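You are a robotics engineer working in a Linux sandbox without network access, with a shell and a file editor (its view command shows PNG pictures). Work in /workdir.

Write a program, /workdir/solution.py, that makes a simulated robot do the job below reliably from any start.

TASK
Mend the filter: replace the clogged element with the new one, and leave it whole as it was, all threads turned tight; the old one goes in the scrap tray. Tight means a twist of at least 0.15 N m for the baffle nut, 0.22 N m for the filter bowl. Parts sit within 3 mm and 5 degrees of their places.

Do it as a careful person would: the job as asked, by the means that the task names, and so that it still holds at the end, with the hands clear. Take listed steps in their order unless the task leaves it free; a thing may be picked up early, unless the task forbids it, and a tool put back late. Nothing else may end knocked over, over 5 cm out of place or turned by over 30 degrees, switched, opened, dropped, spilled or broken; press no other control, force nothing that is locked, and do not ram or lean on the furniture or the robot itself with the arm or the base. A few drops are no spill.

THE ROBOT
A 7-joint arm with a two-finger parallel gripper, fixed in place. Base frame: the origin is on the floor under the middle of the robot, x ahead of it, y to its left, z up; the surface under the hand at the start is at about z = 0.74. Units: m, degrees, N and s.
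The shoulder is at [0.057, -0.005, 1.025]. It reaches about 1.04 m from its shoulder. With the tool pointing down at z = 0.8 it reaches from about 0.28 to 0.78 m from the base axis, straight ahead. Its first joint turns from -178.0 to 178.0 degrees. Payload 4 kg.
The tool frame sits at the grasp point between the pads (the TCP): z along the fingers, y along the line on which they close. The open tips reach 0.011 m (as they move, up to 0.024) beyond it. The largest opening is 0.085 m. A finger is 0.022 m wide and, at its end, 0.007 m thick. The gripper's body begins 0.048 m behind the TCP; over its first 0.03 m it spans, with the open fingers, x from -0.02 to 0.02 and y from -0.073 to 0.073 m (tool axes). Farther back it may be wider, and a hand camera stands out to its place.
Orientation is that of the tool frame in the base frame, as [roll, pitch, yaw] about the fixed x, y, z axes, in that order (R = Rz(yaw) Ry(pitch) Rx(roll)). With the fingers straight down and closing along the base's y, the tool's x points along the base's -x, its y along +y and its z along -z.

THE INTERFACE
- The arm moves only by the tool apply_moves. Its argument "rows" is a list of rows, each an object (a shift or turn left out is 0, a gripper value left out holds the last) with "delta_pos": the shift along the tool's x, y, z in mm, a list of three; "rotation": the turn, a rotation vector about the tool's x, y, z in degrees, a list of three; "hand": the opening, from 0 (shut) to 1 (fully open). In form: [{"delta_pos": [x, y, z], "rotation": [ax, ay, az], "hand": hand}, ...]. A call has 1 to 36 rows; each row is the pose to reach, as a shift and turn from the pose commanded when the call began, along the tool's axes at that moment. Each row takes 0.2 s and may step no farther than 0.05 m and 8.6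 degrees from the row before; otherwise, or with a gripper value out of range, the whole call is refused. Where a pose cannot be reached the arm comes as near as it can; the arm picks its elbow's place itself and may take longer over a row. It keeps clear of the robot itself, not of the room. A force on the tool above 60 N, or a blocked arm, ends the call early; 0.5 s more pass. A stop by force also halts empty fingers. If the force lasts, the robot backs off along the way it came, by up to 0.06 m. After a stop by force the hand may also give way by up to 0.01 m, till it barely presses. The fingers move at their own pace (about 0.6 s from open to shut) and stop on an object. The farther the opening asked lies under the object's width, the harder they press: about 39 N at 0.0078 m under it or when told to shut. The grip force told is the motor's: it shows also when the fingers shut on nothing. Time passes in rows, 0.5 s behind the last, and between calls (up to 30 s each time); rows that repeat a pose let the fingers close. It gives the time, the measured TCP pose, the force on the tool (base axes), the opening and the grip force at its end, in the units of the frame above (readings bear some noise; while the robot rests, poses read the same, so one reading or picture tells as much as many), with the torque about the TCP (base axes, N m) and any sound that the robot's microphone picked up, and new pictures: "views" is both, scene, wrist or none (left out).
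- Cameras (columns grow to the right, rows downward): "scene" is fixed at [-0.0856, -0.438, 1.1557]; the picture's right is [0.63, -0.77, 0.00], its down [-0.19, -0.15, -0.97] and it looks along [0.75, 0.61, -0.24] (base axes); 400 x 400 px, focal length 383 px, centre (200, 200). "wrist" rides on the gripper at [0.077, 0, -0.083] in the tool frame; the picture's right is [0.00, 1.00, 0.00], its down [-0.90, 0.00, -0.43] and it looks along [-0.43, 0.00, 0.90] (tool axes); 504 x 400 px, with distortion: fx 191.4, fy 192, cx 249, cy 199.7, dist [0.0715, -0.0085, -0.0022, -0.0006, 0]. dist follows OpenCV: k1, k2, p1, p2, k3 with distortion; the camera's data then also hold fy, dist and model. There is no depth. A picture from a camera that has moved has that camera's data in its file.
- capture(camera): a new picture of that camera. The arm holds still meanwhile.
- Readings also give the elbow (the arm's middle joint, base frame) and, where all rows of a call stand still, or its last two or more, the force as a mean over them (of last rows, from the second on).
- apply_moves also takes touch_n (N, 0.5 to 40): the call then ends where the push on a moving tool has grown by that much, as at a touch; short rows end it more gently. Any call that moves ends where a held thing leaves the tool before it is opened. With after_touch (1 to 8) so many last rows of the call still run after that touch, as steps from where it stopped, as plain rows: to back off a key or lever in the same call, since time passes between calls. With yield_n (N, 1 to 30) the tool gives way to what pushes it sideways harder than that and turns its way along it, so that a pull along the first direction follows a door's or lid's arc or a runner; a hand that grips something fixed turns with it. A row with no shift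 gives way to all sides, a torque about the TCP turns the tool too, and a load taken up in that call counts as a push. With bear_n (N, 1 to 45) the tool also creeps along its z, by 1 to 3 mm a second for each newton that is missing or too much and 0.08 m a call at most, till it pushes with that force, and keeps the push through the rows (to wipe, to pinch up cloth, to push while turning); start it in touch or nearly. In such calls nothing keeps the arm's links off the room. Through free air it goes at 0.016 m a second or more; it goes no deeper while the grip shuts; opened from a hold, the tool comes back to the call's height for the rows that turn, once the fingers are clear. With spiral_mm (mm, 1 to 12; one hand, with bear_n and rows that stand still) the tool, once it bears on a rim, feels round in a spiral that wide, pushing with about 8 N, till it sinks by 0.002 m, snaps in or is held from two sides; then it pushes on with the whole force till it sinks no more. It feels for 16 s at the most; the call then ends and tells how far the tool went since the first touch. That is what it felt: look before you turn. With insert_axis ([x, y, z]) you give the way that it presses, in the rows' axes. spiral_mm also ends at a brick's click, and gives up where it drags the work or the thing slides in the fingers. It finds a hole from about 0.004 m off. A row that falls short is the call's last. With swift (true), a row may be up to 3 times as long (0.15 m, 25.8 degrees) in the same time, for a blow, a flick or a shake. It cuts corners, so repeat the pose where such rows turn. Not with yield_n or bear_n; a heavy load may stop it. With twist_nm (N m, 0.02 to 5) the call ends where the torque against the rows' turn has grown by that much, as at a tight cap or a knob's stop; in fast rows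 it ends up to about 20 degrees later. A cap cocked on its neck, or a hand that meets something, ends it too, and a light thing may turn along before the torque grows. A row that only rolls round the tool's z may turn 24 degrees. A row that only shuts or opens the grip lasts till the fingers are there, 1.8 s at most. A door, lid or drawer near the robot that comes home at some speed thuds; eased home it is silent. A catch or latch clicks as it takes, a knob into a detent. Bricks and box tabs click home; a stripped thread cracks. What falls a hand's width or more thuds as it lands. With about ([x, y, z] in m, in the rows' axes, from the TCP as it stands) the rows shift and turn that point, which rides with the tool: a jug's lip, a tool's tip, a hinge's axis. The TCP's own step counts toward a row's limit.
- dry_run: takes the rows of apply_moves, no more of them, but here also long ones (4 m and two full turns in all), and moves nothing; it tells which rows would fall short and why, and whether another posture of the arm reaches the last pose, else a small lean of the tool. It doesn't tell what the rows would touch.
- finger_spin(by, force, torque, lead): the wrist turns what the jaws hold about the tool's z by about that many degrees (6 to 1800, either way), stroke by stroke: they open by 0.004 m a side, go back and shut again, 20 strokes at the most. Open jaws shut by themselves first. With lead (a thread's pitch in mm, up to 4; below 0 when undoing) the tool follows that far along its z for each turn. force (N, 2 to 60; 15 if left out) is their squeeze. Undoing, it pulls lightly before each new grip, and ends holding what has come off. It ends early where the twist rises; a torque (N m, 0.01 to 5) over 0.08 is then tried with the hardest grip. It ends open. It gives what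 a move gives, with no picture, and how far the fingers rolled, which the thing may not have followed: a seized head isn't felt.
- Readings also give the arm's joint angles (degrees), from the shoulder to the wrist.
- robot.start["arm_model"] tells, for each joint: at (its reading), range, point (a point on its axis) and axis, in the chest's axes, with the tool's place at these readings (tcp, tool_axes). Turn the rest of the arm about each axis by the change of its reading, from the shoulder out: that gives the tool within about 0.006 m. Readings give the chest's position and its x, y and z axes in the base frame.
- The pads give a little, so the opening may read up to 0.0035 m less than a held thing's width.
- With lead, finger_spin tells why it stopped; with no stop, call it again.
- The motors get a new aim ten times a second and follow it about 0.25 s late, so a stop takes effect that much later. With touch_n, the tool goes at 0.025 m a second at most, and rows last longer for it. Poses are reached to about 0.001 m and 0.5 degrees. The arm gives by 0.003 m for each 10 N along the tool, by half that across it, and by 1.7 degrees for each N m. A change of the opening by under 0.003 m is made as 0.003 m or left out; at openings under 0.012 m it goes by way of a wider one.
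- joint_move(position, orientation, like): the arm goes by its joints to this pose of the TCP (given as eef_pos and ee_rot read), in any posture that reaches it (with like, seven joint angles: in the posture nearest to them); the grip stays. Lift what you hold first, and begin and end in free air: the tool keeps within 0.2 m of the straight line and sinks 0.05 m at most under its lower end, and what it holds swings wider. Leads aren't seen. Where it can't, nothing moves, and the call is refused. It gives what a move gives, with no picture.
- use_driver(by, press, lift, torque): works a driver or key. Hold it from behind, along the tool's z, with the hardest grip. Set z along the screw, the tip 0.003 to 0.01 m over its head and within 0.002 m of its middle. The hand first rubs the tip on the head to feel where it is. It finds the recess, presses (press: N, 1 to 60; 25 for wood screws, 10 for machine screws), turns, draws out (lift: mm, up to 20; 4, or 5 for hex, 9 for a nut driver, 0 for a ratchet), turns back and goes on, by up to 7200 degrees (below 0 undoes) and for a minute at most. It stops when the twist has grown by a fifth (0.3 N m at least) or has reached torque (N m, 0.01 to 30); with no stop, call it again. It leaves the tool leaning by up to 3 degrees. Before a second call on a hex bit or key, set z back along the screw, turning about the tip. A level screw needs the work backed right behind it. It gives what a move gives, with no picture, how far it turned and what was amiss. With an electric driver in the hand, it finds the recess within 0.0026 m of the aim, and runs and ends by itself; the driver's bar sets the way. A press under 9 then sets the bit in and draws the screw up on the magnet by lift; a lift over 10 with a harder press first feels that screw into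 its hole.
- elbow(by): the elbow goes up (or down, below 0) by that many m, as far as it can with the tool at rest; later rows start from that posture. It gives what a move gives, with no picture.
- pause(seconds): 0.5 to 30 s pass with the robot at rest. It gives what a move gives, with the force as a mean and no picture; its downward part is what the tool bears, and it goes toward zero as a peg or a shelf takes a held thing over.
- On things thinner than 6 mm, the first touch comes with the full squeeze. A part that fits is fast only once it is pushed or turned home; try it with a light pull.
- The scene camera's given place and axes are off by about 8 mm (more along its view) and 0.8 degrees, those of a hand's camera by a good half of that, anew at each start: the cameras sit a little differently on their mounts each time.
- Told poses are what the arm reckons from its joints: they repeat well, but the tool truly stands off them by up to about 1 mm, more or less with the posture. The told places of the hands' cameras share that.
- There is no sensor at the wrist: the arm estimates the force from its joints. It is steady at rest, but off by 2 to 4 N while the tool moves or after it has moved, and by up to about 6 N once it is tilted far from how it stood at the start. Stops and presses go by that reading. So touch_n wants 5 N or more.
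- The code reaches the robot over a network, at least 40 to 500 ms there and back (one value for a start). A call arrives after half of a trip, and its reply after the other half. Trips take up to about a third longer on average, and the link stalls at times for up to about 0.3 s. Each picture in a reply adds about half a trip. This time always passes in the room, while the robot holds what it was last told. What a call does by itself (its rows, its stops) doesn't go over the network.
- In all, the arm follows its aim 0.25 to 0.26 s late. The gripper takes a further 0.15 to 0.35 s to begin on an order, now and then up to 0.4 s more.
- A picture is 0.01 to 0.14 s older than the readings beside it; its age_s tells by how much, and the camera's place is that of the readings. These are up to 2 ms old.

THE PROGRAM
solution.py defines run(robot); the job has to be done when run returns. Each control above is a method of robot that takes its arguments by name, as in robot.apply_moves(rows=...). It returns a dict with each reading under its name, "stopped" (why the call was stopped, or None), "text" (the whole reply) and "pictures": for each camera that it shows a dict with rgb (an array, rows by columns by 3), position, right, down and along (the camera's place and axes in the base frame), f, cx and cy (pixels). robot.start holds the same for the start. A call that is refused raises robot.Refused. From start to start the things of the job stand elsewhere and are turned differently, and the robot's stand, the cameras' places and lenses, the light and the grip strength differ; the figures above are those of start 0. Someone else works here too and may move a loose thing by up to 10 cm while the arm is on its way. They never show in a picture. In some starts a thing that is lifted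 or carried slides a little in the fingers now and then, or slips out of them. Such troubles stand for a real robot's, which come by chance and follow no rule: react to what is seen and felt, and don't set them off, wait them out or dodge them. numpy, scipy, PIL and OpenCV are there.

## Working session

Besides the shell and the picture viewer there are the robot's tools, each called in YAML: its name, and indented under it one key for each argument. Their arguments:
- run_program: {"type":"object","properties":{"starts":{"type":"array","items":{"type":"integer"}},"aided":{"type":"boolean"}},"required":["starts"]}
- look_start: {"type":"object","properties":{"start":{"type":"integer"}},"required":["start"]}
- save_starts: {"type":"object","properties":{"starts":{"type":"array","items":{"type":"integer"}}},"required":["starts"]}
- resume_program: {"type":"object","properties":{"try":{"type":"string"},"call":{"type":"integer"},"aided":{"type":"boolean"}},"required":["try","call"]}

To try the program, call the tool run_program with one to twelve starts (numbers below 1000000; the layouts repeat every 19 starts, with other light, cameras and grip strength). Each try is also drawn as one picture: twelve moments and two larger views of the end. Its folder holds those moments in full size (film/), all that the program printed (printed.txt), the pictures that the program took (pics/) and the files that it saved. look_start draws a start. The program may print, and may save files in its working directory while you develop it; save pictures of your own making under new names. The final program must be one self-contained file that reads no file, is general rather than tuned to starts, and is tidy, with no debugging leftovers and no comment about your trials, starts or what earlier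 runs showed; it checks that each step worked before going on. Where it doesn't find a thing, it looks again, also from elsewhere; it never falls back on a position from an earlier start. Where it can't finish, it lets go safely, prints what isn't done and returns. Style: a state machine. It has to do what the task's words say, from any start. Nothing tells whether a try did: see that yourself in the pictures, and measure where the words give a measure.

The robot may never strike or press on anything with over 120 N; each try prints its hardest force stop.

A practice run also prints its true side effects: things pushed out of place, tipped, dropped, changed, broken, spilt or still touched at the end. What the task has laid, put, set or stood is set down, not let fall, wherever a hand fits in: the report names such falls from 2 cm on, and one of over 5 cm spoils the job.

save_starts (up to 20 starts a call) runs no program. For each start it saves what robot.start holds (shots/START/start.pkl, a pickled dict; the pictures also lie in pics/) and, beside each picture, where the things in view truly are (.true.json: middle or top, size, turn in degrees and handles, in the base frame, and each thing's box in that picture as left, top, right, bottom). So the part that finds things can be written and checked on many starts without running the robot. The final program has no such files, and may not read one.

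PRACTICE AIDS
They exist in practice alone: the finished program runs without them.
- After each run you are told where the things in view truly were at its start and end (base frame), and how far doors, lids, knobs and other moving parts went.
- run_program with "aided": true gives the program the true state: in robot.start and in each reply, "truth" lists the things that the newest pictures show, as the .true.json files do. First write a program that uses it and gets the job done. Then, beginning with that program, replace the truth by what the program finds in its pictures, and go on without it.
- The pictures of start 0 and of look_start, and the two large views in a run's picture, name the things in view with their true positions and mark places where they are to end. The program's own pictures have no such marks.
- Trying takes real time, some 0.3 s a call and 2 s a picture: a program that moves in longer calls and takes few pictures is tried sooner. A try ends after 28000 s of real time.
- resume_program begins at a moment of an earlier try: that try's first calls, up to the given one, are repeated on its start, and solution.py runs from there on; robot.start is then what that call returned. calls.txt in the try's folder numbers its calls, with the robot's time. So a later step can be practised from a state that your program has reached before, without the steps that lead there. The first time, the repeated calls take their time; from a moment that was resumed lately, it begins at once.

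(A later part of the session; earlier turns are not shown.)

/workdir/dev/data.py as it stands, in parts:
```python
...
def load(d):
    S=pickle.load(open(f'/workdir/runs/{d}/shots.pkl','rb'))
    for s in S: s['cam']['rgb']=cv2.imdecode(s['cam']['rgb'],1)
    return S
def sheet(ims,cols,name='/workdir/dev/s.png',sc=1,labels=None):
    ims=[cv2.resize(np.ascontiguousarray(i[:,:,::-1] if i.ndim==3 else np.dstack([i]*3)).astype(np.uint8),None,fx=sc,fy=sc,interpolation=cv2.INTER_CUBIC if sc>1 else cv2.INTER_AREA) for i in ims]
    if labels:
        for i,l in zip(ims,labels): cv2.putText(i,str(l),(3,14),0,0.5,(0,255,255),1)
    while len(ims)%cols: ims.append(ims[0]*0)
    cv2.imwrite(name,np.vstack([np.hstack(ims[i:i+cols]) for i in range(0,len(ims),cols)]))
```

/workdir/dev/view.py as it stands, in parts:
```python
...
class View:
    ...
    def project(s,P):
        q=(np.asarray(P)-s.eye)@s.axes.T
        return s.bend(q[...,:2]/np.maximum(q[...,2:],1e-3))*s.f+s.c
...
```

```bash
cd /workdir && cat dev/collect.py dev/view.py dev/data.py dev/t1.py dev/sheet.py
```

```text
import pickle
class Log(Arm):
    def __init__(s,robot):
        s.shots=[]; s.tag=''; s.truth={}
        super().__init__(robot)
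    def call(s,control,**k):
        r=super().call(control,**k)
        ex=[l for l in r['text'].split('\n')[7:] if not l.startswith(('chest','elbow','joint','finger_force'))]
        print(s.tag,r['time'],(s.here*[1000,1000,1000,1,1,1]).round(1).tolist(),'F',r['ft_force'],'Tz',r['wrist_torque'][2],'op',r['opening'],r['finger_force'],'j3',r['joint angles'][2],r['joint angles'][6],ex or '')
        return r
    def snap(s,tag):
        r=s.robot.capture(camera='wrist')
        c=dict(r['pictures']['wrist']); c['rgb']=cv2.imencode('.png',c['rgb'])[1]
        tr={t['name']:t for t in r['truth'] if 'centre' in t}
        s.truth.update(tr)
        s.shots.append(dict(tag=tag,pos=s.reply['eef_pos'],rot=s.reply['ee_rot'],opening=s.opening,cam=c,truth=tr))
        print('SNAP',tag,{k:(v['centre'],v['tilt']) for k,v in tr.items() if 'leaf' not in k})
    def T(s,n): return np.array(s.truth[n]['centre'])
def run(robot):
    a=Log(robot)
    try: job(robot,a)
    finally: pickle.dump(a.shots,open('shots.pkl','wb'))
def undo(a,F,z,pitch,width):
    az=bearing(F)
    a.move(pose(*F,0.93,az-125),opening=width+0.022); a.move(pose(*F,z,az-125),step=0.02); a.settle(a.aim)
    for k in range(12):
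        a.fingers(0); z0=a.here[2]; rise=pitch*250/360
        a.move(a.shifted(0.002),a.shifted(0.002+rise,250),a.shifted(0.005+rise,250))
        if a.here[2]-z0>rise+0.0035: return True
        z+=rise
        a.move(pose(*F,z,az+125)); a.fingers(width+0.014); a.move(pose(*F,z,az-125))
def park(a,xy,z,width,name):
    a.move(pose(*a.aim[:2],0.96 if width>0.04 else 0.92,a.aim[3]),step=0.02); a.snap('lifted '+name)
    h=bearing(xy)-90
    a.move(pose(*xy,a.aim[2],h)); a.snap('carried '+name)
    a.move(pose(*xy,z+0.03,h)); a.snap('held '+name)
    a.move(pose(*xy,z-0.015,h),step=0.004,touch_n=6); a.fingers(width+0.025); a.snap('parked '+name)
    a.move(a.shifted(0.08)); a.snap('over '+name); a.move(pose(*xy,0.95,h))
def pick(a,name,z,width,h):
    p=a.T(name)[:2]; h=bearing(p)+h
    a.move(pose(*a.aim[:2],0.97,a.aim[3]),pose(*p,0.97,h),opening=0.085); a.snap('high '+name)
    for i in range(4):
        a.move(pose(*p,z+0.07,h)); a.snap('hover '+name)
        q=a.T(name)[:2]
        if np.linalg.norm(q-p)<0.001 and i: break
        p=q
    a.move(pose(*p,z,h),step=0.02,opening=width+0.025); a.settle(a.aim); a.snap('around '+name); a.fingers(0); a.snap('gripped '+name)
    a.move(a.shifted(0.03)); a.snap('held '+name)
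    a.move(pose(*p,0.96 if width>0.04 else 0.92,h)); a.snap('lifted '+name)
    return a.opening>0.02
def screw(a,F,pitch,width,name):
    az=bearing(F); a.tag='screw '+name
    a.move(a.shifted(-0.002))
    for k in range(12):
        ok=a.move(a.shifted(-pitch*250/360,-250),turn=12,twist_nm=0.4)
        if not ok or k==0: a.snap('turned '+name)
        if not ok: break
        z=a.here[2]
        a.fingers(width+0.014); a.move(pose(*F,z,az+125)); a.fingers(0); a.move(a.shifted(-0.001))
    a.fingers(width+0.025); a.move(pose(*F,0.93,az)); a.snap('tight '+name)
def job(robot,a):
    a.snap('start')
    a.call('joint_move',position=[0.5,0,1.12],orientation=[180,0,-90],like=[0,20,0,80,0,80,-90]); a.aim=a.here
    for p in [pose(0.5,0,1.08,-90),pose(0.62,-0.15,1.08,0),pose(0.62,0.15,1.08,0),pose(0.5,0.15,1.08,90)]:
        a.move(p); a.snap('survey')
    F=a.T('filter bowl')[:2]; az=bearing(F)
    a.move(pose(*F,1.08,az+135))
    for z,h in [(0.99,135),(0.99,15),(0.99,-105),(0.93,-135),(0.93,-45),(0.93,45),(0.93,135)]:
        a.move(pose(*F,z,az+h)); a.snap('calib')
    a.tag='undo bowl'; undo(a,F,0.862,0.002,0.054); a.snap('free bowl')
    a.tag='park bowl'; park(a,F+[-0.02,-0.2],0.81,0.054,'filter bowl')
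    a.move(pose(*F,0.95,az)); a.move(pose(*F,0.9,az)); a.snap('nut on')
    a.tag='undo nut'; undo(a,F,0.87,0.001,0.028); a.snap('free nut')
    a.tag='park nut'; park(a,F+[-0.12,-0.08],0.77,0.028,'baffle nut')
    a.tag='old'; a.move(pose(*F,0.95,az)); a.move(pose(*F,0.9,az)); a.snap('old on')
    a.move(pose(*F,0.842,az),step=0.02); a.settle(a.aim); a.fingers(0); a.snap('gripped old')
    park(a,a.T('scrap tray')[:2],0.794,0.029,'clogged element')
    a.tag='new'
    for i in range(2):
        if not pick(a,'element',0.79,0.029,0 if a.T('element')[0]<F[0]+0.03 else 90): continue
        a.move(pose(*F,0.92,az)); a.snap('above element'); a.move(pose(*F,0.865,az),step=0.01); a.settle(a.aim); a.snap('entering element')
        if a.opening>0.02: break
    a.move(pose(*F,0.83,az),step=0.003,touch_n=8); a.fingers(0.055); a.snap('seated element'); a.move(pose(*F,0.9,az)); a.snap('new on')
    a.tag='nut'
    for i in range(2):
        if not pick(a,'baffle nut',0.77,0.028,-90): continue
        a.move(pose(*F,0.92,az+125)); a.move(pose(*F,0.893,az+125),step=0.01); a.settle(a.aim); a.snap('above nut')
        if a.opening>0.02: break
    a.move(pose(*F,0.872,az+125),step=0.002,touch_n=6); a.snap('touch nut')
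    screw(a,F,0.001,0.028,'baffle nut')
    a.tag='bowl'
    for i in range(2):
        if not pick(a,'filter bowl',0.81,0.054,-90): continue
        a.move(pose(*F,0.96,az+125)); a.snap('above bowl'); a.move(pose(*F,0.885,az+125),step=0.01); a.settle(a.aim); a.snap('entering bowl')
        if a.opening>0.02: break
    a.move(pose(*F,0.86,az+125),step=0.002,touch_n=6); a.snap('touch bowl')
    screw(a,F,0.002,0.054,'filter bowl')
from arm import *
class View:
    def __init__(s,cam,pos,rot,mount=np.zeros(6)):
        s.cam=cam; s.rgb=cam['rgb']; s.tool=Rot.from_euler('xyz',rot,degrees=True); s.tcp=np.array(pos); s.remount(mount)
    def remount(s,m):
        c=s.cam
        s.eye=c['position']+s.tool.apply(m[:3])
        s.axes=Rot.from_rotvec(s.tool.apply(m[3:6])).apply([c['right'],c['down'],c['along']])
        s.f=np.array([c['f'],c.get('fy',c['f'])])*(1+(m[6] if len(m)>6 else 0)); s.c=np.array([c['cx'],c['cy']])
        return s
    def bend(s,p):
        k1,k2,p1,p2,k3=s.cam['dist']; x,y=p[...,0],p[...,1]; r=np.minimum(x*x+y*y,4.0)
        return np.stack([x*k+2*p1*x*y+p2*(r+2*x*x),y*k+p1*(r+2*y*y)+2*p2*x*y],-1)
    def project(s,P):
        q=(np.asarray(P)-s.eye)@s.axes.T
        return s.bend(q[...,:2]/np.maximum(q[...,2:],1e-3))*s.f+s.c
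    def rays(s,px):
        t=(np.asarray(px,float)-s.c)/s.f; p=t.copy()
        for _ in range(12): p+=0.85*(t-s.bend(p))
        d=np.concatenate([p,np.ones_like(p[...,:1])],-1)@s.axes
        return d/np.linalg.norm(d,axis=-1,keepdims=True)
    def on_plane(s,px,z):
        d=s.rays(px); return s.eye+d*((z-s.eye[2])/d[...,2:])
import pickle,cv2,numpy as np
def load(d):
    S=pickle.load(open(f'/workdir/runs/{d}/shots.pkl','rb'))
    for s in S: s['cam']['rgb']=cv2.imdecode(s['cam']['rgb'],1)
    return S
def sheet(ims,cols,name='/workdir/dev/s.png',sc=1,labels=None):
    ims=[cv2.resize(np.ascontiguousarray(i[:,:,::-1] if i.ndim==3 else np.dstack([i]*3)).astype(np.uint8),None,fx=sc,fy=sc,interpolation=cv2.INTER_CUBIC if sc>1 else cv2.INTER_AREA) for i in ims]
    if labels:
        for i,l in zip(ims,labels): cv2.putText(i,str(l),(3,14),0,0.5,(0,255,255),1)
    while len(ims)%cols: ims.append(ims[0]*0)
    cv2.imwrite(name,np.vstack([np.hstack(ims[i:i+cols]) for i in range(0,len(ims),cols)]))
from data import *; from view import *
import itertools
for run in ['016_start4','016_start8']:
    S=load(run); V=[View(s['cam'],s['pos'],s['rot']) for s in S[1:12]]
    F=np.array(S[5]['truth']['filter bowl']['centre'])
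    sift=cv2.SIFT_create(contrastThreshold=0.02,enable_precise_upscale=True); K=[]
    for v in V:
        k,d=sift.detectAndCompute(cv2.cvtColor(v.rgb,cv2.COLOR_RGB2GRAY),None); K.append((np.array([x.pt for x in k]),d))
    M=[]
    def res1(a,b,pa,pb):
        ra,rb=a.rays(pa),b.rays(pb); n=np.cross(ra,rb); nn=np.linalg.norm(n,axis=1); d=b.eye-a.eye
        ta=(np.cross(d,rb)*n).sum(1)/nn**2; tb=(np.cross(d,ra)*n).sum(1)/nn**2
        return (n@d)/nn/np.hypot(ta,tb)*191, ta,tb
    for i,j in itertools.combinations(range(len(V)),2):
        m=[x for x,y in cv2.BFMatcher().knnMatch(K[i][1],K[j][1],k=2) if x.distance<0.7*y.distance]
        pa=K[i][0][[x.queryIdx for x in m]]; pb=K[j][0][[x.trainIdx for x in m]]
        r,ta,tb=res1(V[i],V[j],pa,pb); ok=(abs(r)<8)&(ta>0.1)&(tb>0.1)&(ta<1)&(np.linalg.norm(pa-pb,axis=1)>5)
        M.append((i,j,pa[ok],pb[ok]))
    def res(m):
        for v in V: v.remount(m)
        return np.r_[np.concatenate([res1(V[i],V[j],a,b)[0] for i,j,a,b in M]),m[:3]/0.01,m[3:6]/0.02]
    for n in (6,7):
        o=least_squares(res,np.zeros(n),loss='cauchy',f_scale=0.3,x_scale=0.01); print(run,len(o.fun),np.median(abs(o.fun)).round(3),(o.x[:3]*1000).round(2),np.degrees(o.x[3:6]).round(2),o.x[6:])
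    # drain
    px=[]
    for v in V[4:]:
        v.remount(np.zeros(6)); f=v.rgb.astype(float); y=(f[...,0]+f[...,1])/2-f[...,2]; y=y/(f.max(2)+10)
        p=v.project([F[0],F[1],0.892]); m=(y>0.2).astype(np.uint8); n,l,st,c=cv2.connectedComponentsWithStats(m)
        k=1+np.argmin(np.linalg.norm(c[1:]-p,axis=1)+1e3*(st[1:,4]<30)); px.append(c[k])
    def res2(x): return np.r_[np.concatenate([v.remount(x[:6]).project([x[6],x[7],0.892])-p for v,p in zip(V[4:],px)])/0.3,x[:3]/0.004,x[3:6]/0.008]
    o=least_squares(res2,np.r_[np.zeros(6),F[:2]],x_scale=0.01); print('  drain',(o.fun[:-6]*0.3).round(1),(o.x[:3]*1000).round(2),np.degrees(o.x[3:6]).round(2),o.x[6:].round(4),F)
import sys,cv2,numpy as np,glob,os
out=sys.argv[1]; cols=int(sys.argv[2]); sc=float(sys.argv[3]); fs=sys.argv[4:]
ims=[]
for f in fs:
    im=cv2.imread(f); c=np.zeros((400,504,3),np.uint8)
    if im.shape[0]>400 or im.shape[1]>504:
        k=min(400/im.shape[0],504/im.shape[1]); im=cv2.resize(im,None,fx=k,fy=k,interpolation=cv2.INTER_AREA)
    c[:im.shape[0],:im.shape[1]]=im
    c=cv2.resize(c,None,fx=sc,fy=sc,interpolation=cv2.INTER_CUBIC)
    cv2.putText(c,f.replace('runs/','').replace('/pics','')[-32:],(5,20),0,0.6,(0,255,255),2); ims.append(c)
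while len(ims)%cols: ims.append(ims[0]*0)
cv2.imwrite(out,np.vstack([np.hstack(ims[i:i+cols]) for i in range(0,len(ims),cols)]))
```

```bash
cd /workdir/dev && cat > v1.py <<'E'
from data import *
S=load('016_start4')
print([(i,s['tag']) for i,s in enumerate(S)])
sheet([s['cam']['rgb'] for s in S[:12]],4,sc=0.9,labels=[f"{i} {s['tag']}" for i,s in enumerate(S[:12])])
E
python v1.py; cat ../shots/4/pics/*wrist.true.json | head -c 1500
```

```text
[(0, 'start'), (1, 'survey'), (2, 'survey'), (3, 'survey'), (4, 'survey'), (5, 'calib'), (6, 'calib'), (7, 'calib'), (8, 'calib'), (9, 'calib'), (10, 'calib'), (11, 'calib'), (12, 'free bowl'), (13, 'lifted filter bowl'), (14, 'carried filter bowl'), (15, 'held filter bowl'), (16, 'parked filter bowl'), (17, 'over filter bowl'), (18, 'nut on'), (19, 'free nut'), (20, 'lifted baffle nut'), (21, 'carried baffle nut'), (22, 'held baffle nut'), (23, 'parked baffle nut'), (24, 'over baffle nut'), (25, 'old on'), (26, 'gripped old'), (27, 'lifted clogged element'), (28, 'carried clogged element'), (29, 'held clogged element'), (30, 'parked clogged element'), (31, 'over clogged element'), (32, 'high element'), (33, 'hover element'), (34, 'hover element'), (35, 'around element'), (36, 'gripped element'), (37, 'held element'), (38, 'lifted element'), (39, 'above element'), (40, 'entering element'), (41, 'seated element'), (42, 'new on'), (43, 'high baffle nut'), (44, 'hover baffle nut'), (45, 'hover baffle nut'), (46, 'around baffle nut'), (47, 'gripped baffle nut'), (48, 'held baffle nut'), (49, 'lifted baffle nut'), (50, 'above nut'), (51, 'touch nut'), (52, 'turned baffle nut'), (53, 'turned baffle nut'), (54, 'tight baffle nut'), (55, 'high filter bowl'), (56, 'hover filter bowl'), (57, 'hover filter bowl'), (58, 'around filter bowl'),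 (59, 'gripped filter bowl'), (60, 'held filter bowl'), (61, 'lifted filter bowl'), (62, 'above bowl'), (63, 'entering bowl'), (64, 'touch bowl'), (65, 'turned filter bowl'), (66, 'turned filter bowl'), (67, 'tight filter bowl')]
{"time_s": 0.0, "things": [{"name": "element", "centre": [0.582, 0.236, 0.765], "size": [0.029, 0.029, 0.05], "yaw": -95.0, "tilt": 0, "foot_top_z": [0.74, 0.79], "box": [316, 214, 333, 233]}, {"name": "filter bowl", "centre": [0.718, -0.098, 0.846], "size": [0.058, 0.058, 0.107], "yaw": -90.0, "tilt": 0, "foot_top_z": [0.792, 0.899], "box": [187, 259, 216, 303]}, {"name": "scrap tray", "top": [0.76, 0.074, 0.744], "size": [0.094, 0.124], "yaw": -53.0}]}
```

View /workdir/dev/s.png

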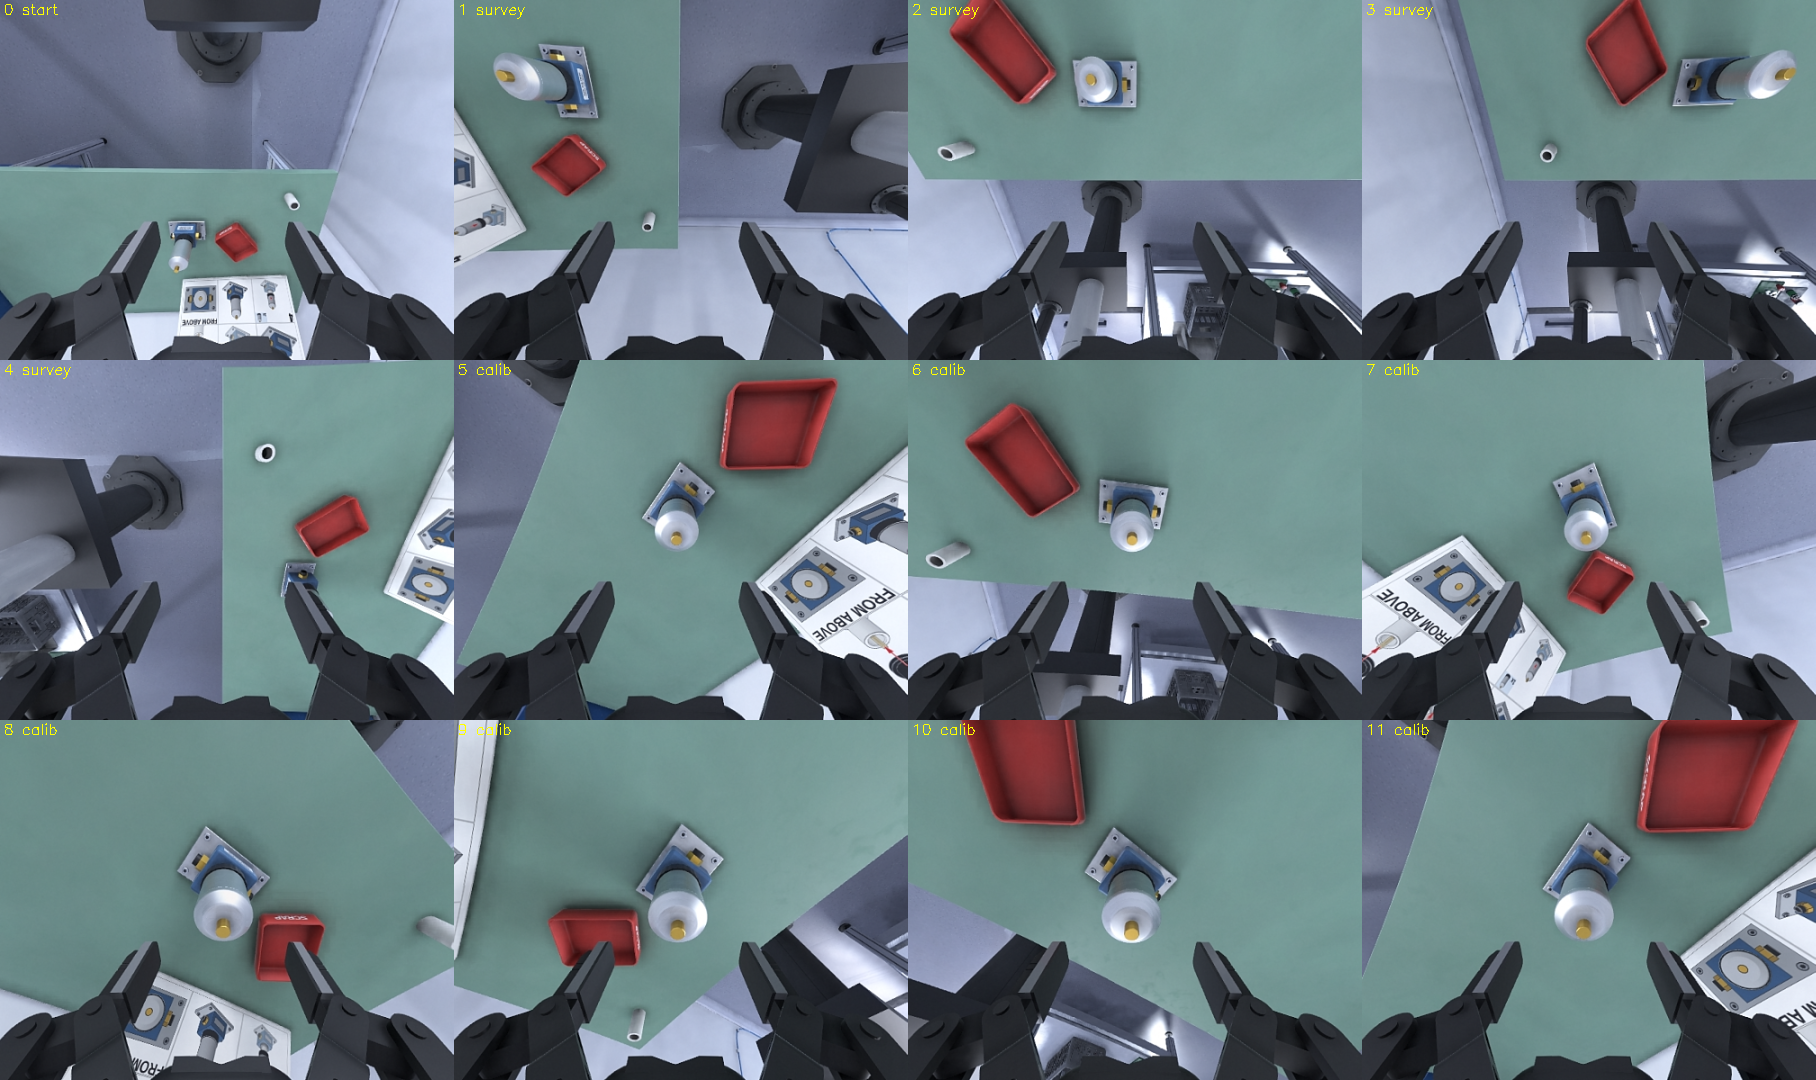

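```bash
cd /workdir/dev && cat > v1.py <<'E'
from data import *
S=load('016_start4')
I=[12,14,15,16,17,18,19,21,22,23,24,25,26,28,30,31,34,35,37,39,40,41,42,45,46,50,51,54,57,62]
sheet([S[i]['cam']['rgb'][120:400,110:390] for i in I],6,sc=1.1,labels=[f"{i} {S[i]['tag']}" for i in I])
E
python v1.py; for i in $(seq 0 18); do python - <<E
import json
t={}
for c in ['scene','wrist']:
    for x in json.load(open('/workdir/shots/$i/pics/000_%s.true.json'%c))['things']: t[x['name']]=x
print($i,{k[:7]:(v.get('centre',v.get('top'))[:2],v['yaw']) for k,v in t.items() if k in ('filter bowl','element','scrap tray') or 'leaf' in k})
E
done
```

```text
0 {'element': ([0.545, 0.258], 107.0), 'filter ': ([0.618, -0.148], -90.0), 'scrap t': ([0.583, 0.096], -171.0)}
1 {'element': ([0.7, -0.088], 177.0), 'filter ': ([0.618, -0.098], -90.0), 'scrap t': ([0.619, 0.077], 120.0)}
2 {'element': ([0.544, 0.245], -107.0), 'filter ': ([0.518, -0.048], -90.0), 'scrap t': ([0.624, 0.152], 98.0)}
3 {'element': ([0.498, 0.072], 175.0), 'filter ': ([0.568, -0.148], -90.0), 'scrap t': ([0.695, -0.003], 59.0)}
4 {'element': ([0.582, 0.236], -95.0), 'filter ': ([0.718, -0.098], -90.0), 'scrap t': ([0.76, 0.074], -53.0)}
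5 {'element': ([0.596, 0.012], -158.0), 'filter ': ([0.618, -0.098], -90.0), 'scrap t': ([0.627, 0.148], -51.0)}
6 {'element': ([0.701, 0.245], 147.0), 'filter ': ([0.668, -0.048], -90.0), 'scrap t': ([0.631, 0.106], -2.0)}
7 {'element': ([0.51, 0.101], -120.0), 'filter ': ([0.568, -0.198], -90.0), 'scrap t': ([0.635, -0.076], 36.0)}
8 {'element': ([0.617, 0.138], -123.0), 'filter ': ([0.668, -0.098], -90.0), 'scrap t': ([0.712, 0.308], 94.0)}
9 {'element': ([0.639, 0.212], -179.0), 'filter ': ([0.618, -0.148], -90.0), 'scrap t': ([0.58, 0.038], -48.0)}
10 {'element': ([0.713, 0.122], 21.0), 'filter ': ([0.668, 0.002], -90.0), 'scrap t': ([0.632, 0.259], -51.0)}
11 {'element': ([0.746, 0.077], 40.0), 'filter ': ([0.718, -0.048], -90.0), 'scrap t': ([0.68, 0.236], 124.0)}
12 {'element': ([0.595, 0.14], 150.0), 'filter ': ([0.568, -0.198], -90.0), 'scrap t': ([0.549, -0.025], 37.0)}
13 {'element': ([0.851, 0.001], 14.0), 'filter ': ([0.668, -0.148], -90.0)}
14 {'element': ([0.653, 0.239], -173.0), 'filter ': ([0.568, -0.048], -90.0), 'scrap t': ([0.643, 0.118], -102.0)}
15 {'element': ([0.675, 0.18], -54.0), 'filter ': ([0.618, -0.098], -90.0), 'scrap t': ([0.579, 0.054], -120.0)}
16 {'element': ([0.701, 0.108], 0.0), 'filter ': ([0.668, -0.198], -90.0), 'scrap t': ([0.751, -0.076], -168.0)}
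17 {'element': ([0.748, 0.246], 82.0), 'filter ': ([0.668, -0.098], -90.0), 'scrap t': ([0.771, 0.04], -130.0)}
18 {'element': ([0.759, 0.17], 142.0), 'filter ': ([0.718, -0.098], -90.0)}
```

View /workdir/dev/s.png

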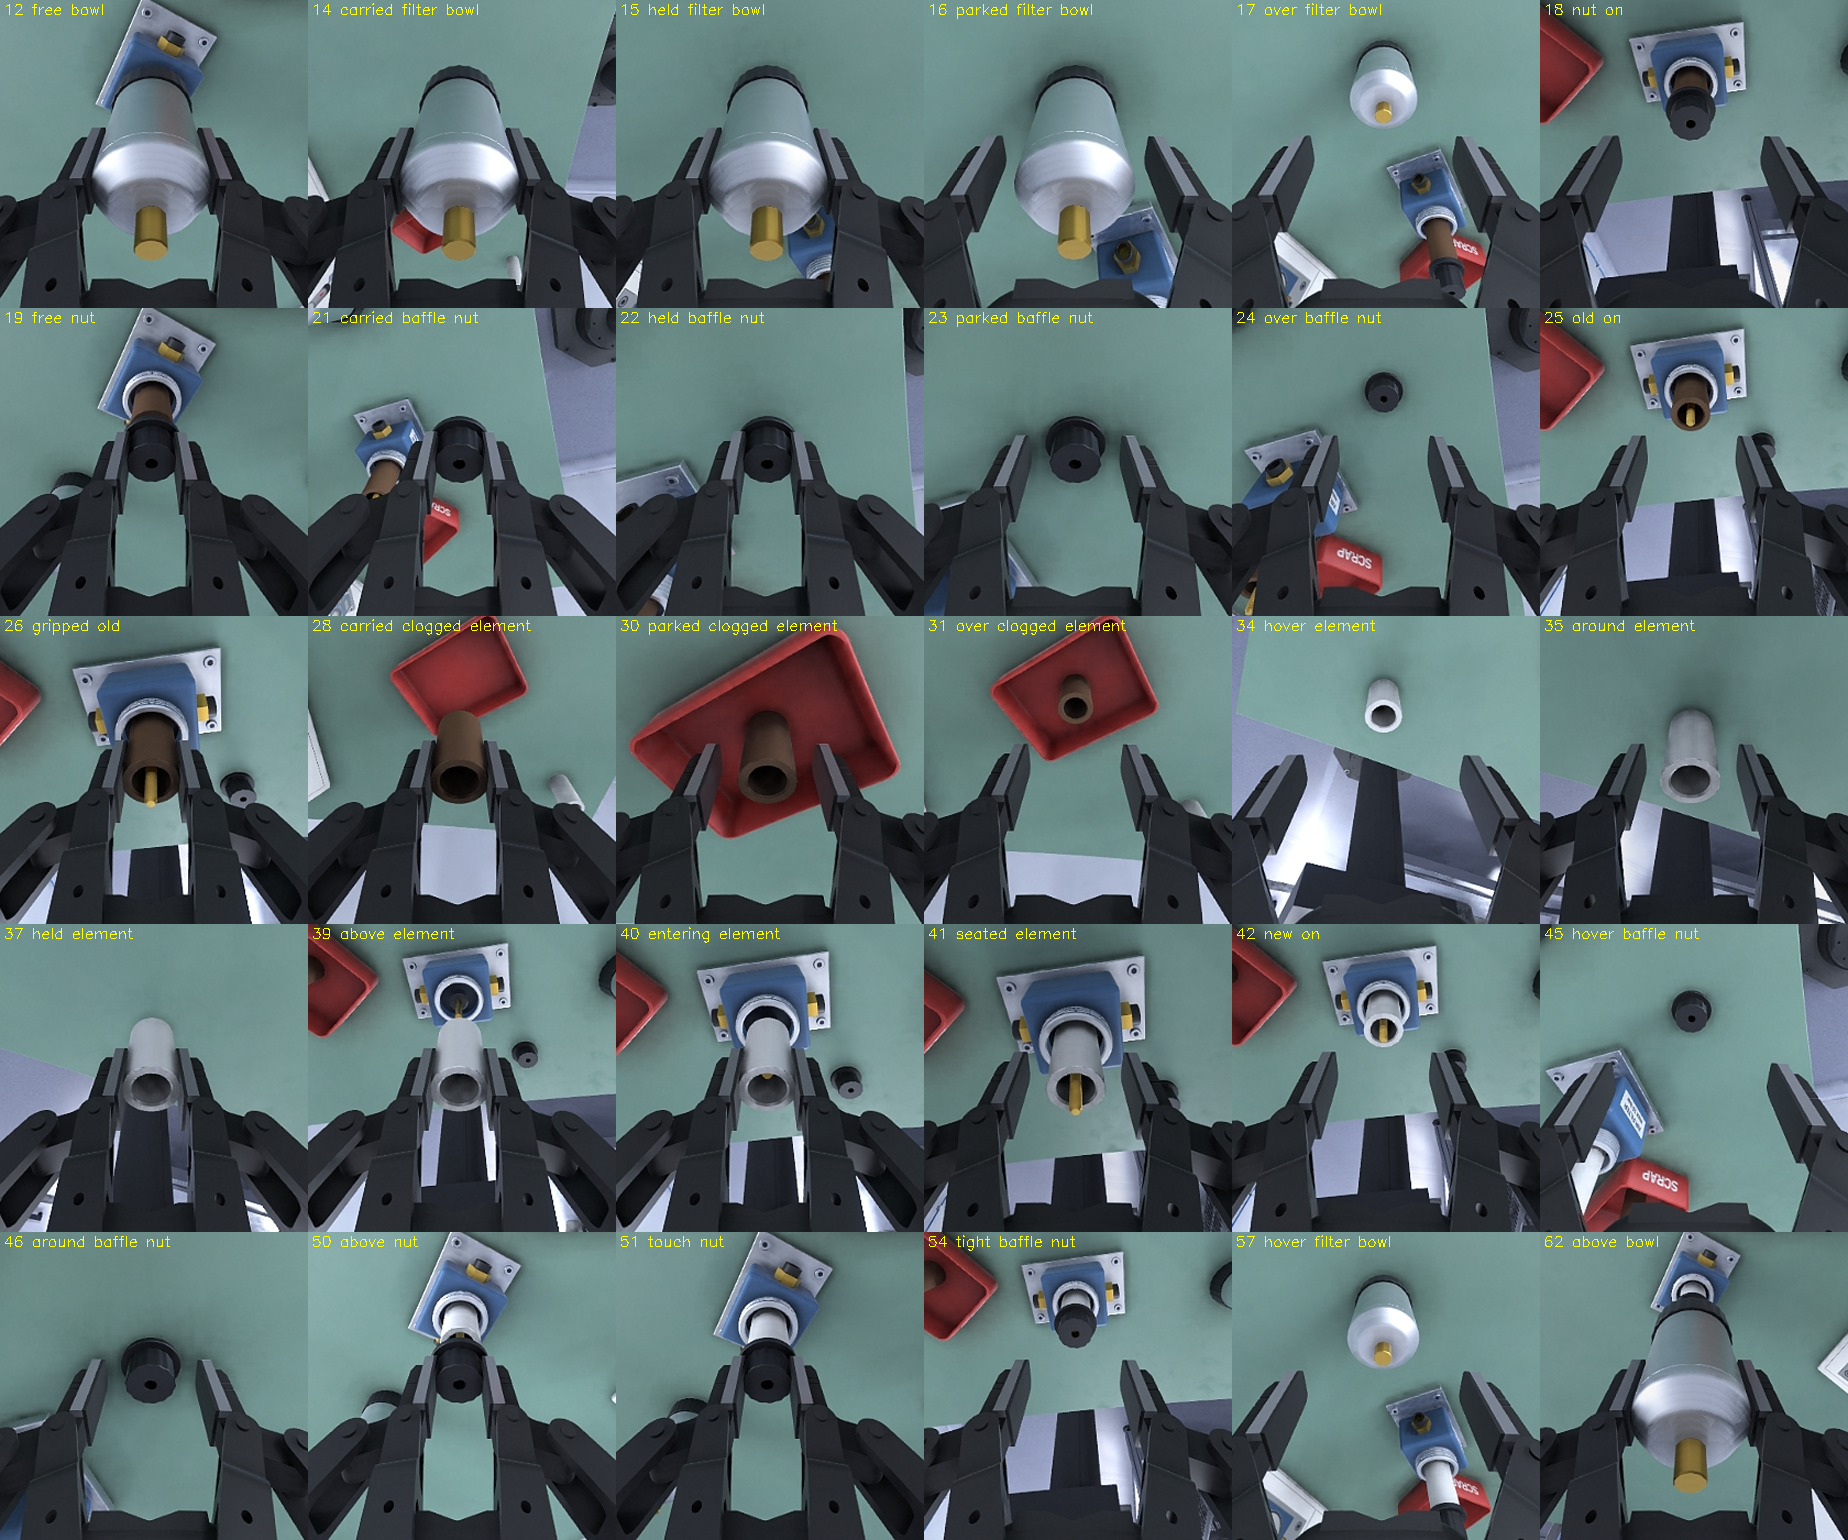

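```bash
cd /workdir/dev && cat > v2.py <<'E'
from data import *; from view import *
import json
np.set_printoptions(precision=2,suppress=True,linewidth=200)
ims=[]
for i in range(19):
    st=pickle.load(open(f'../shots/{i}/start.pkl','rb')); c=st['pictures']['wrist']; v=View(c,st['eef_pos'],st['ee_rot'])
    t={x['name']:x for cam in ['scene','wrist'] for x in json.load(open(f'../shots/{i}/pics/000_{cam}.true.json'))['things']}
    f=v.rgb.astype(float)+4
    g=(f[...,1]>1.1*f[...,0])&(f[...,1]>0.95*f[...,2])
    tab=np.median(f[g],0); n=f/tab
    def at(P):
        u,w=v.project(P).round().astype(int); 
        if not(0<=u<504 and 0<=w<400): return None
        x=n[w,u]; return np.array([x[1],np.log(x[0]/x[1]),np.log(x[2]/x[1])])
    print(i,tab,g.mean().round(2),'el',at(t['element']['centre']),'tray',at(t['scrap tray']['top']) if 'scrap tray' in t else None)
    ims.append(np.clip(n*[115,150,135],0,255)[100:])
sheet(ims,5,sc=0.75,labels=range(19))
E
python v2.py; grep -n "screw" ../runs/016_start8/printed.txt | cut -c1-200 | head -60; ls ../runs/016_start8
```

```text
213:screw baffle nut 469.4 [667.9, -98.2, 877.4, 115.7, -0.0, -0.1] F [-0.2, 2.1, 3.4] Tz -0.06 op 0.0273 28.3 j3 -51.4 101.1 
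214:screw baffle nut 477.0 [668.1, -97.8, 876.7, -134.1, 0.1, 0.0] F [-2.2, 1.6, 2.3] Tz 0.05 op 0.0273 27.4 j3 3.2 -123.1 
216:screw baffle nut 479.4 [668.1, -98.0, 874.7, -134.1, 0.1, 0.0] F [-2.0, 1.1, 0.0] Tz -0.04 op 0.0424 0.0 j3 3.2 -123.1 
217:screw baffle nut 487.0 [667.8, -97.8, 876.6, 116.0, -0.0, 0.0] F [-1.6, 1.4, -0.4] Tz -0.05 op 0.0424 0.0 j3 -51.2 101.6 
218:screw baffle nut 489.1 [667.7, -97.9, 876.9, 115.9, -0.0, 0.0] F [-2.2, 1.1, -0.3] Tz -0.07 op 0.0276 27.7 j3 -51.2 101.5 
219:screw baffle nut 490.4 [667.7, -97.9, 876.9, 115.9, -0.0, 0.0] F [-2.6, 1.0, 1.8] Tz -0.08 op 0.0276 27.7 j3 -51.2 101.5 
220:screw baffle nut 495.8 [667.9, -98.2, 875.9, -134.3, 0.1, 0.1] F [0.1, 2.7, 2.7] Tz 0.02 op 0.0276 27.9 j3 3.6 -123.2 
221:screw baffle nut 497.4 [667.8, -98.3, 874.7, -134.0, -0.0, 0.1] F [-0.9, 1.0, -1.1] Tz -0.19 op 0.0416 0.1 j3 2.0 -123.7 
222:screw baffle nut 502.7 [667.8, -97.8, 875.5, 116.1, 0.0, -0.0] F [-1.1, 0.4, -0.9] Tz -0.03 op 0.0416 0.2 j3 -62.8 97.2 
223:screw baffle nut 504.9 [667.9, -97.7, 875.8, 116.0, 0.0, -0.0] F [-2.2, 0.1, -1.1] Tz -0.06 op 0.0281 28.1 j3 -62.8 97.1 
224:screw baffle nut 506.4 [667.9, -97.7, 875.8, 116.0, 0.0, -0.0] F [-1.8, 0.1, 1.0] Tz -0.07 op 0.0281 27.8 j3 -62.7 97.1 
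225:screw baffle nut 511.8 [667.5, -98.4, 875.5, -134.4, -0.1, -0.1] F [-2.2, -1.2, 1.5] Tz 0.09 op 0.0281 27.3 j3 -12.7 -131.4 
226:screw baffle nut 513.4 [668.3, -97.5, 874.3, -134.0, 0.3, 0.3] F [-0.9, 0.5, -1.7] Tz -0.03 op 0.0421 0.0 j3 -12.9 -130.8 
227:screw baffle nut 518.8 [667.9, -97.6, 875.3, 116.0, -0.0, 0.0] F [-0.9, 1.1, -0.8] Tz -0.16 op 0.0421 0.0 j3 -71.2 94.3 
228:screw baffle nut 520.6 [667.8, -97.7, 875.5, 115.9, -0.0, 0.0] F [-1.7, 1.0, -0.2] Tz -0.16 op 0.0273 27.6 j3 -71.2 94.2 
229:screw baffle nut 522.0 [667.8, -97.7, 875.5, 115.9, -0.0, 0.0] F [-1.2, 1.0, 1.9] Tz -0.16 op 0.0273 27.4 j3 -71.2 94.2 
230:screw baffle nut 527.8 [667.8, -98.5, 875.1, -134.2, 0.1, -0.1] F [-1.6, -0.9, 2.6] Tz -0.19 op 0.0273 27.7 j3 -25.8 -137.3 
231:screw baffle nut 529.4 [668.3, -97.9, 873.8, -134.0, 0.2, 0.1] F [-1.7, 1.1, -0.4] Tz -0.09 op 0.0424 0.1 j3 -25.9 -137.1 
232:screw baffle nut 534.7 [667.7, -97.6, 875.2, 115.9, 0.3, 0.1] F [-0.9, 1.3, -0.8] Tz -0.02 op 0.0424 0.1 j3 -71.9 94.2 
233:screw baffle nut 536.9 [667.7, -97.8, 875.4, 115.8, 0.2, 0.1] F [-1.3, 1.4, -1.0] Tz -0.05 op 0.0281 27.8 j3 -71.8 94.1 
234:screw baffle nut 538.3 [667.7, -97.8, 875.4, 115.8, 0.2, 0.1] F [-1.1, 1.4, 1.3] Tz -0.05 op 0.0281 28.2 j3 -71.8 94.1 
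235:screw baffle nut 543.9 [667.8, -98.1, 874.5, -134.3, -0.1, 0.1] F [-0.8, -1.9, 2.7] Tz -0.11 op 0.0276 27.9 j3 -28.4 -138.7 
236:screw baffle nut 545.5 [667.7, -97.5, 872.9, -134.1, -0.0, 0.1] F [-1.9, 0.8, 1.3] Tz -0.12 op 0.0416 0.0 j3 -28.4 -138.6 
237:screw baffle nut 550.9 [668.1, -98.2, 874.3, 116.1, 0.2, -0.1] F [0.5, -0.6, -0.5] Tz -0.09 op 0.0416 0.0 j3 -73.7 93.7 
238:screw baffle nut 552.7 [668.1, -98.3, 874.5, 116.0, 0.2, -0.1] F [0.6, -0.5, -0.4] Tz -0.09 op 0.0281 27.7 j3 -73.7 93.6 
239:screw baffle nut 554.2 [668.1, -98.3, 874.5, 116.0, 0.2, -0.1] F [0.4, -0.6, 1.9] Tz -0.09 op 0.0281 27.5 j3 -73.7 93.6 
240:screw baffle nut 559.6 [668.4, -97.7, 873.7, -134.1, -0.1, 0.2] F [-0.3, 0.9, 3.7] Tz 0.02 op 0.0281 27.5 j3 -24.0 -136.6 
241:screw baffle nut 561.4 [668.1, -97.8, 872.6, -134.0, -0.1, 0.3] F [-0.4, 0.7, 0.6] Tz -0.11 op 0.0421 0.1 j3 -24.0 -136.5 
242:screw baffle nut 566.8 [668.0, -97.6, 873.1, 115.8, 0.2, -0.0] F [-1.3, 1.9, -0.4] Tz -0.03 op 0.0421 0.1 j3 -71.6 94.0 
243:screw baffle nut 568.4 [667.6, -97.8, 873.3, 116.0, 0.1, 0.0] F [-1.8, 0.7, 0.4] Tz -0.12 op 0.0268 27.8 j3 -71.6 94.3 
244:screw baffle nut 569.8 [667.6, -97.8, 873.3, 116.0, 0.1, 0.0] F [-1.6, 1.1, 2.0] Tz -0.11 op 0.0268 28.5 j3 -71.6 94.3 
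245:screw baffle nut 575.2 [667.8, -98.3, 872.7, -134.5, 0.1, 0.1] F [-0.5, -1.5, 2.4] Tz 0.04 op 0.0268 27.9 j3 -26.2 -137.9 
246:screw baffle nut 576.8 [668.3, -97.5, 871.4, -134.1, 0.1, 0.1] F [-1.0, 0.0, -0.1] Tz 0.05 op 0.0424 0.0 j3 -26.3 -137.6 
247:screw baffle nut 582.2 [668.2, -97.5, 872.7, 116.1, 0.1, 0.0] F [-1.0, 1.3, -0.4] Tz -0.04 op 0.0424 0.0 j3 -72.2 94.0 
248:screw baffle nut 584.5 [668.1, -97.8, 873.0, 115.9, 0.1, 0.0] F [-1.5, 1.0, 0.7] Tz 0.02 op 0.0281 27.9 j3 -72.1 93.9 
249:screw baffle nut 585.9 [668.1, -97.8, 873.0, 115.9, 0.1, 0.0] F [-0.4, 1.2, 2.6] Tz 0.0 op 0.0281 28.2 j3 -72.1 93.9 
250:screw baffle nut 591.3 [667.8, -98.2, 872.5, -134.3, 0.1, 0.0] F [0.3, -0.1, 3.7] Tz -0.13 op 0.0281 28.3 j3 -29.4 -139.2 
251:screw baffle nut 593.1 [668.3, -97.5, 871.0, -134.1, 0.1, 0.1] F [-1.4, 0.6, -1.4] Tz -0.15 op 0.0416 0.0 j3 -29.4 -139.1 
252:screw baffle nut 598.5 [668.0, -98.2, 872.1, 116.0, 0.2, -0.0] F [-0.6, 0.9, -1.2] Tz -0.2 op 0.0416 0.0 j3 -74.1 93.4 
253:screw baffle nut 600.1 [667.9, -98.2, 872.5, 115.9, 0.1, -0.0] F [-0.8, 1.0, -1.1] Tz -0.2 op 0.0281 27.6 j3 -74.1 93.3 
254:screw baffle nut 601.5 [667.9, -98.2, 872.5, 115.9, 0.1, -0.0] F [-0.7, 1.2, 1.2] Tz -0.19 op 0.0281 27.5 j3 -74.1 93.3 
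255:screw baffle nut 606.4 [667.9, -98.1, 871.9, -57.5, 0.1, 0.1] F [0.1, 2.5, 1.4] Tz -0.28 op 0.0281 27.9 j3 -41.3 -67.8 ['stopped in row 16: the torque grew by the amount asked; the commanded pose 
257:screw baffle nut 609.0 [667.9, -98.2, 871.9, -57.2, 0.1, 0.1] F [-0.3, 2.1, 1.0] Tz -0.08 op 0.0528 0.2 j3 -41.3 -67.5 
258:screw baffle nut 611.6 [668.2, -98.4, 930.5, -8.7, 0.1, -0.1] F [-0.2, 2.5, 0.5] Tz -0.07 op 0.0528 0.0 j3 -51.1 -20.4 
302:screw filter bowl 706.8 [666.0, -127.8, 864.9, 100.5, -0.5, -0.4] F [0.0, -0.5, 0.7] Tz -0.15 op 0.0 22.2 j3 -65.4 82.7 
303:screw filter bowl 714.8 [666.0, -127.6, 863.8, -149.4, -0.6, -0.4] F [-0.1, -0.6, 0.6] Tz 0.04 op 0.0 22.4 j3 -18.4 -147.1 
305:screw filter bowl 717.6 [663.1, -136.6, 862.0, -149.7, -1.1, 0.3] F [-3.7, -8.9, -1.3] Tz 0.02 op 0.0689 0.1 j3 -18.1 -146.8 
306:screw filter bowl 725.6 [667.8, -97.0, 863.5, 115.8, 0.1, -0.2] F [-0.7, -0.1, -1.4] Tz -0.22 op 0.0681 0.0 j3 -67.7 94.5 
307:screw filter bowl 728.5 [667.7, -97.6, 864.2, 115.7, 0.1, -0.2] F [0.5, 1.3, 1.0] Tz -0.18 op 0.0369 28.1 j3 -67.6 94.4 
308:screw filter bowl 729.9 [667.8, -97.6, 864.1, 115.7, -0.0, -0.1] F [-1.0, 0.4, 4.8] Tz -0.34 op 0.0369 28.2 j3 -67.6 94.4 
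309:screw filter bowl 731.5 [667.8, -97.2, 863.1, 98.4, -0.2, -0.1] F [-1.3, 0.0, -0.5] Tz -0.5 op 0.0359 25.3 j3 -65.0 77.8 ['stopped in row 3: the torque grew by the amount asked; the commanded pose
311:screw filter bowl 735.0 [667.8, -97.0, 864.0, 99.1, -0.2, -0.0] F [-1.2, 0.9, 0.4] Tz -0.03 op 0.0788 0.1 j3 -65.1 78.6 
312:screw filter bowl 739.1 [668.1, -98.1, 931.0, -8.4, 0.0, -0.0] F [-1.7, 0.8, -1.1] Tz -0.05 op 0.0788 0.0 j3 -49.4 -19.5 
calls.txt
film
film.png
pics
printed.txt
shots.pkl
solution.pyTraceback (most recent call last):
  File "/workdir/dev/v2.py", line 15, in <module>
    print(i,tab,g.mean().round(2),'el',at(t['element']['centre']),'tray',at(t['scrap tray']['top']) if 'scrap tray' in t else None)
                                                                            ~~~~~~~~~~~~~~~^^^^^^^
KeyError: 'top'
```

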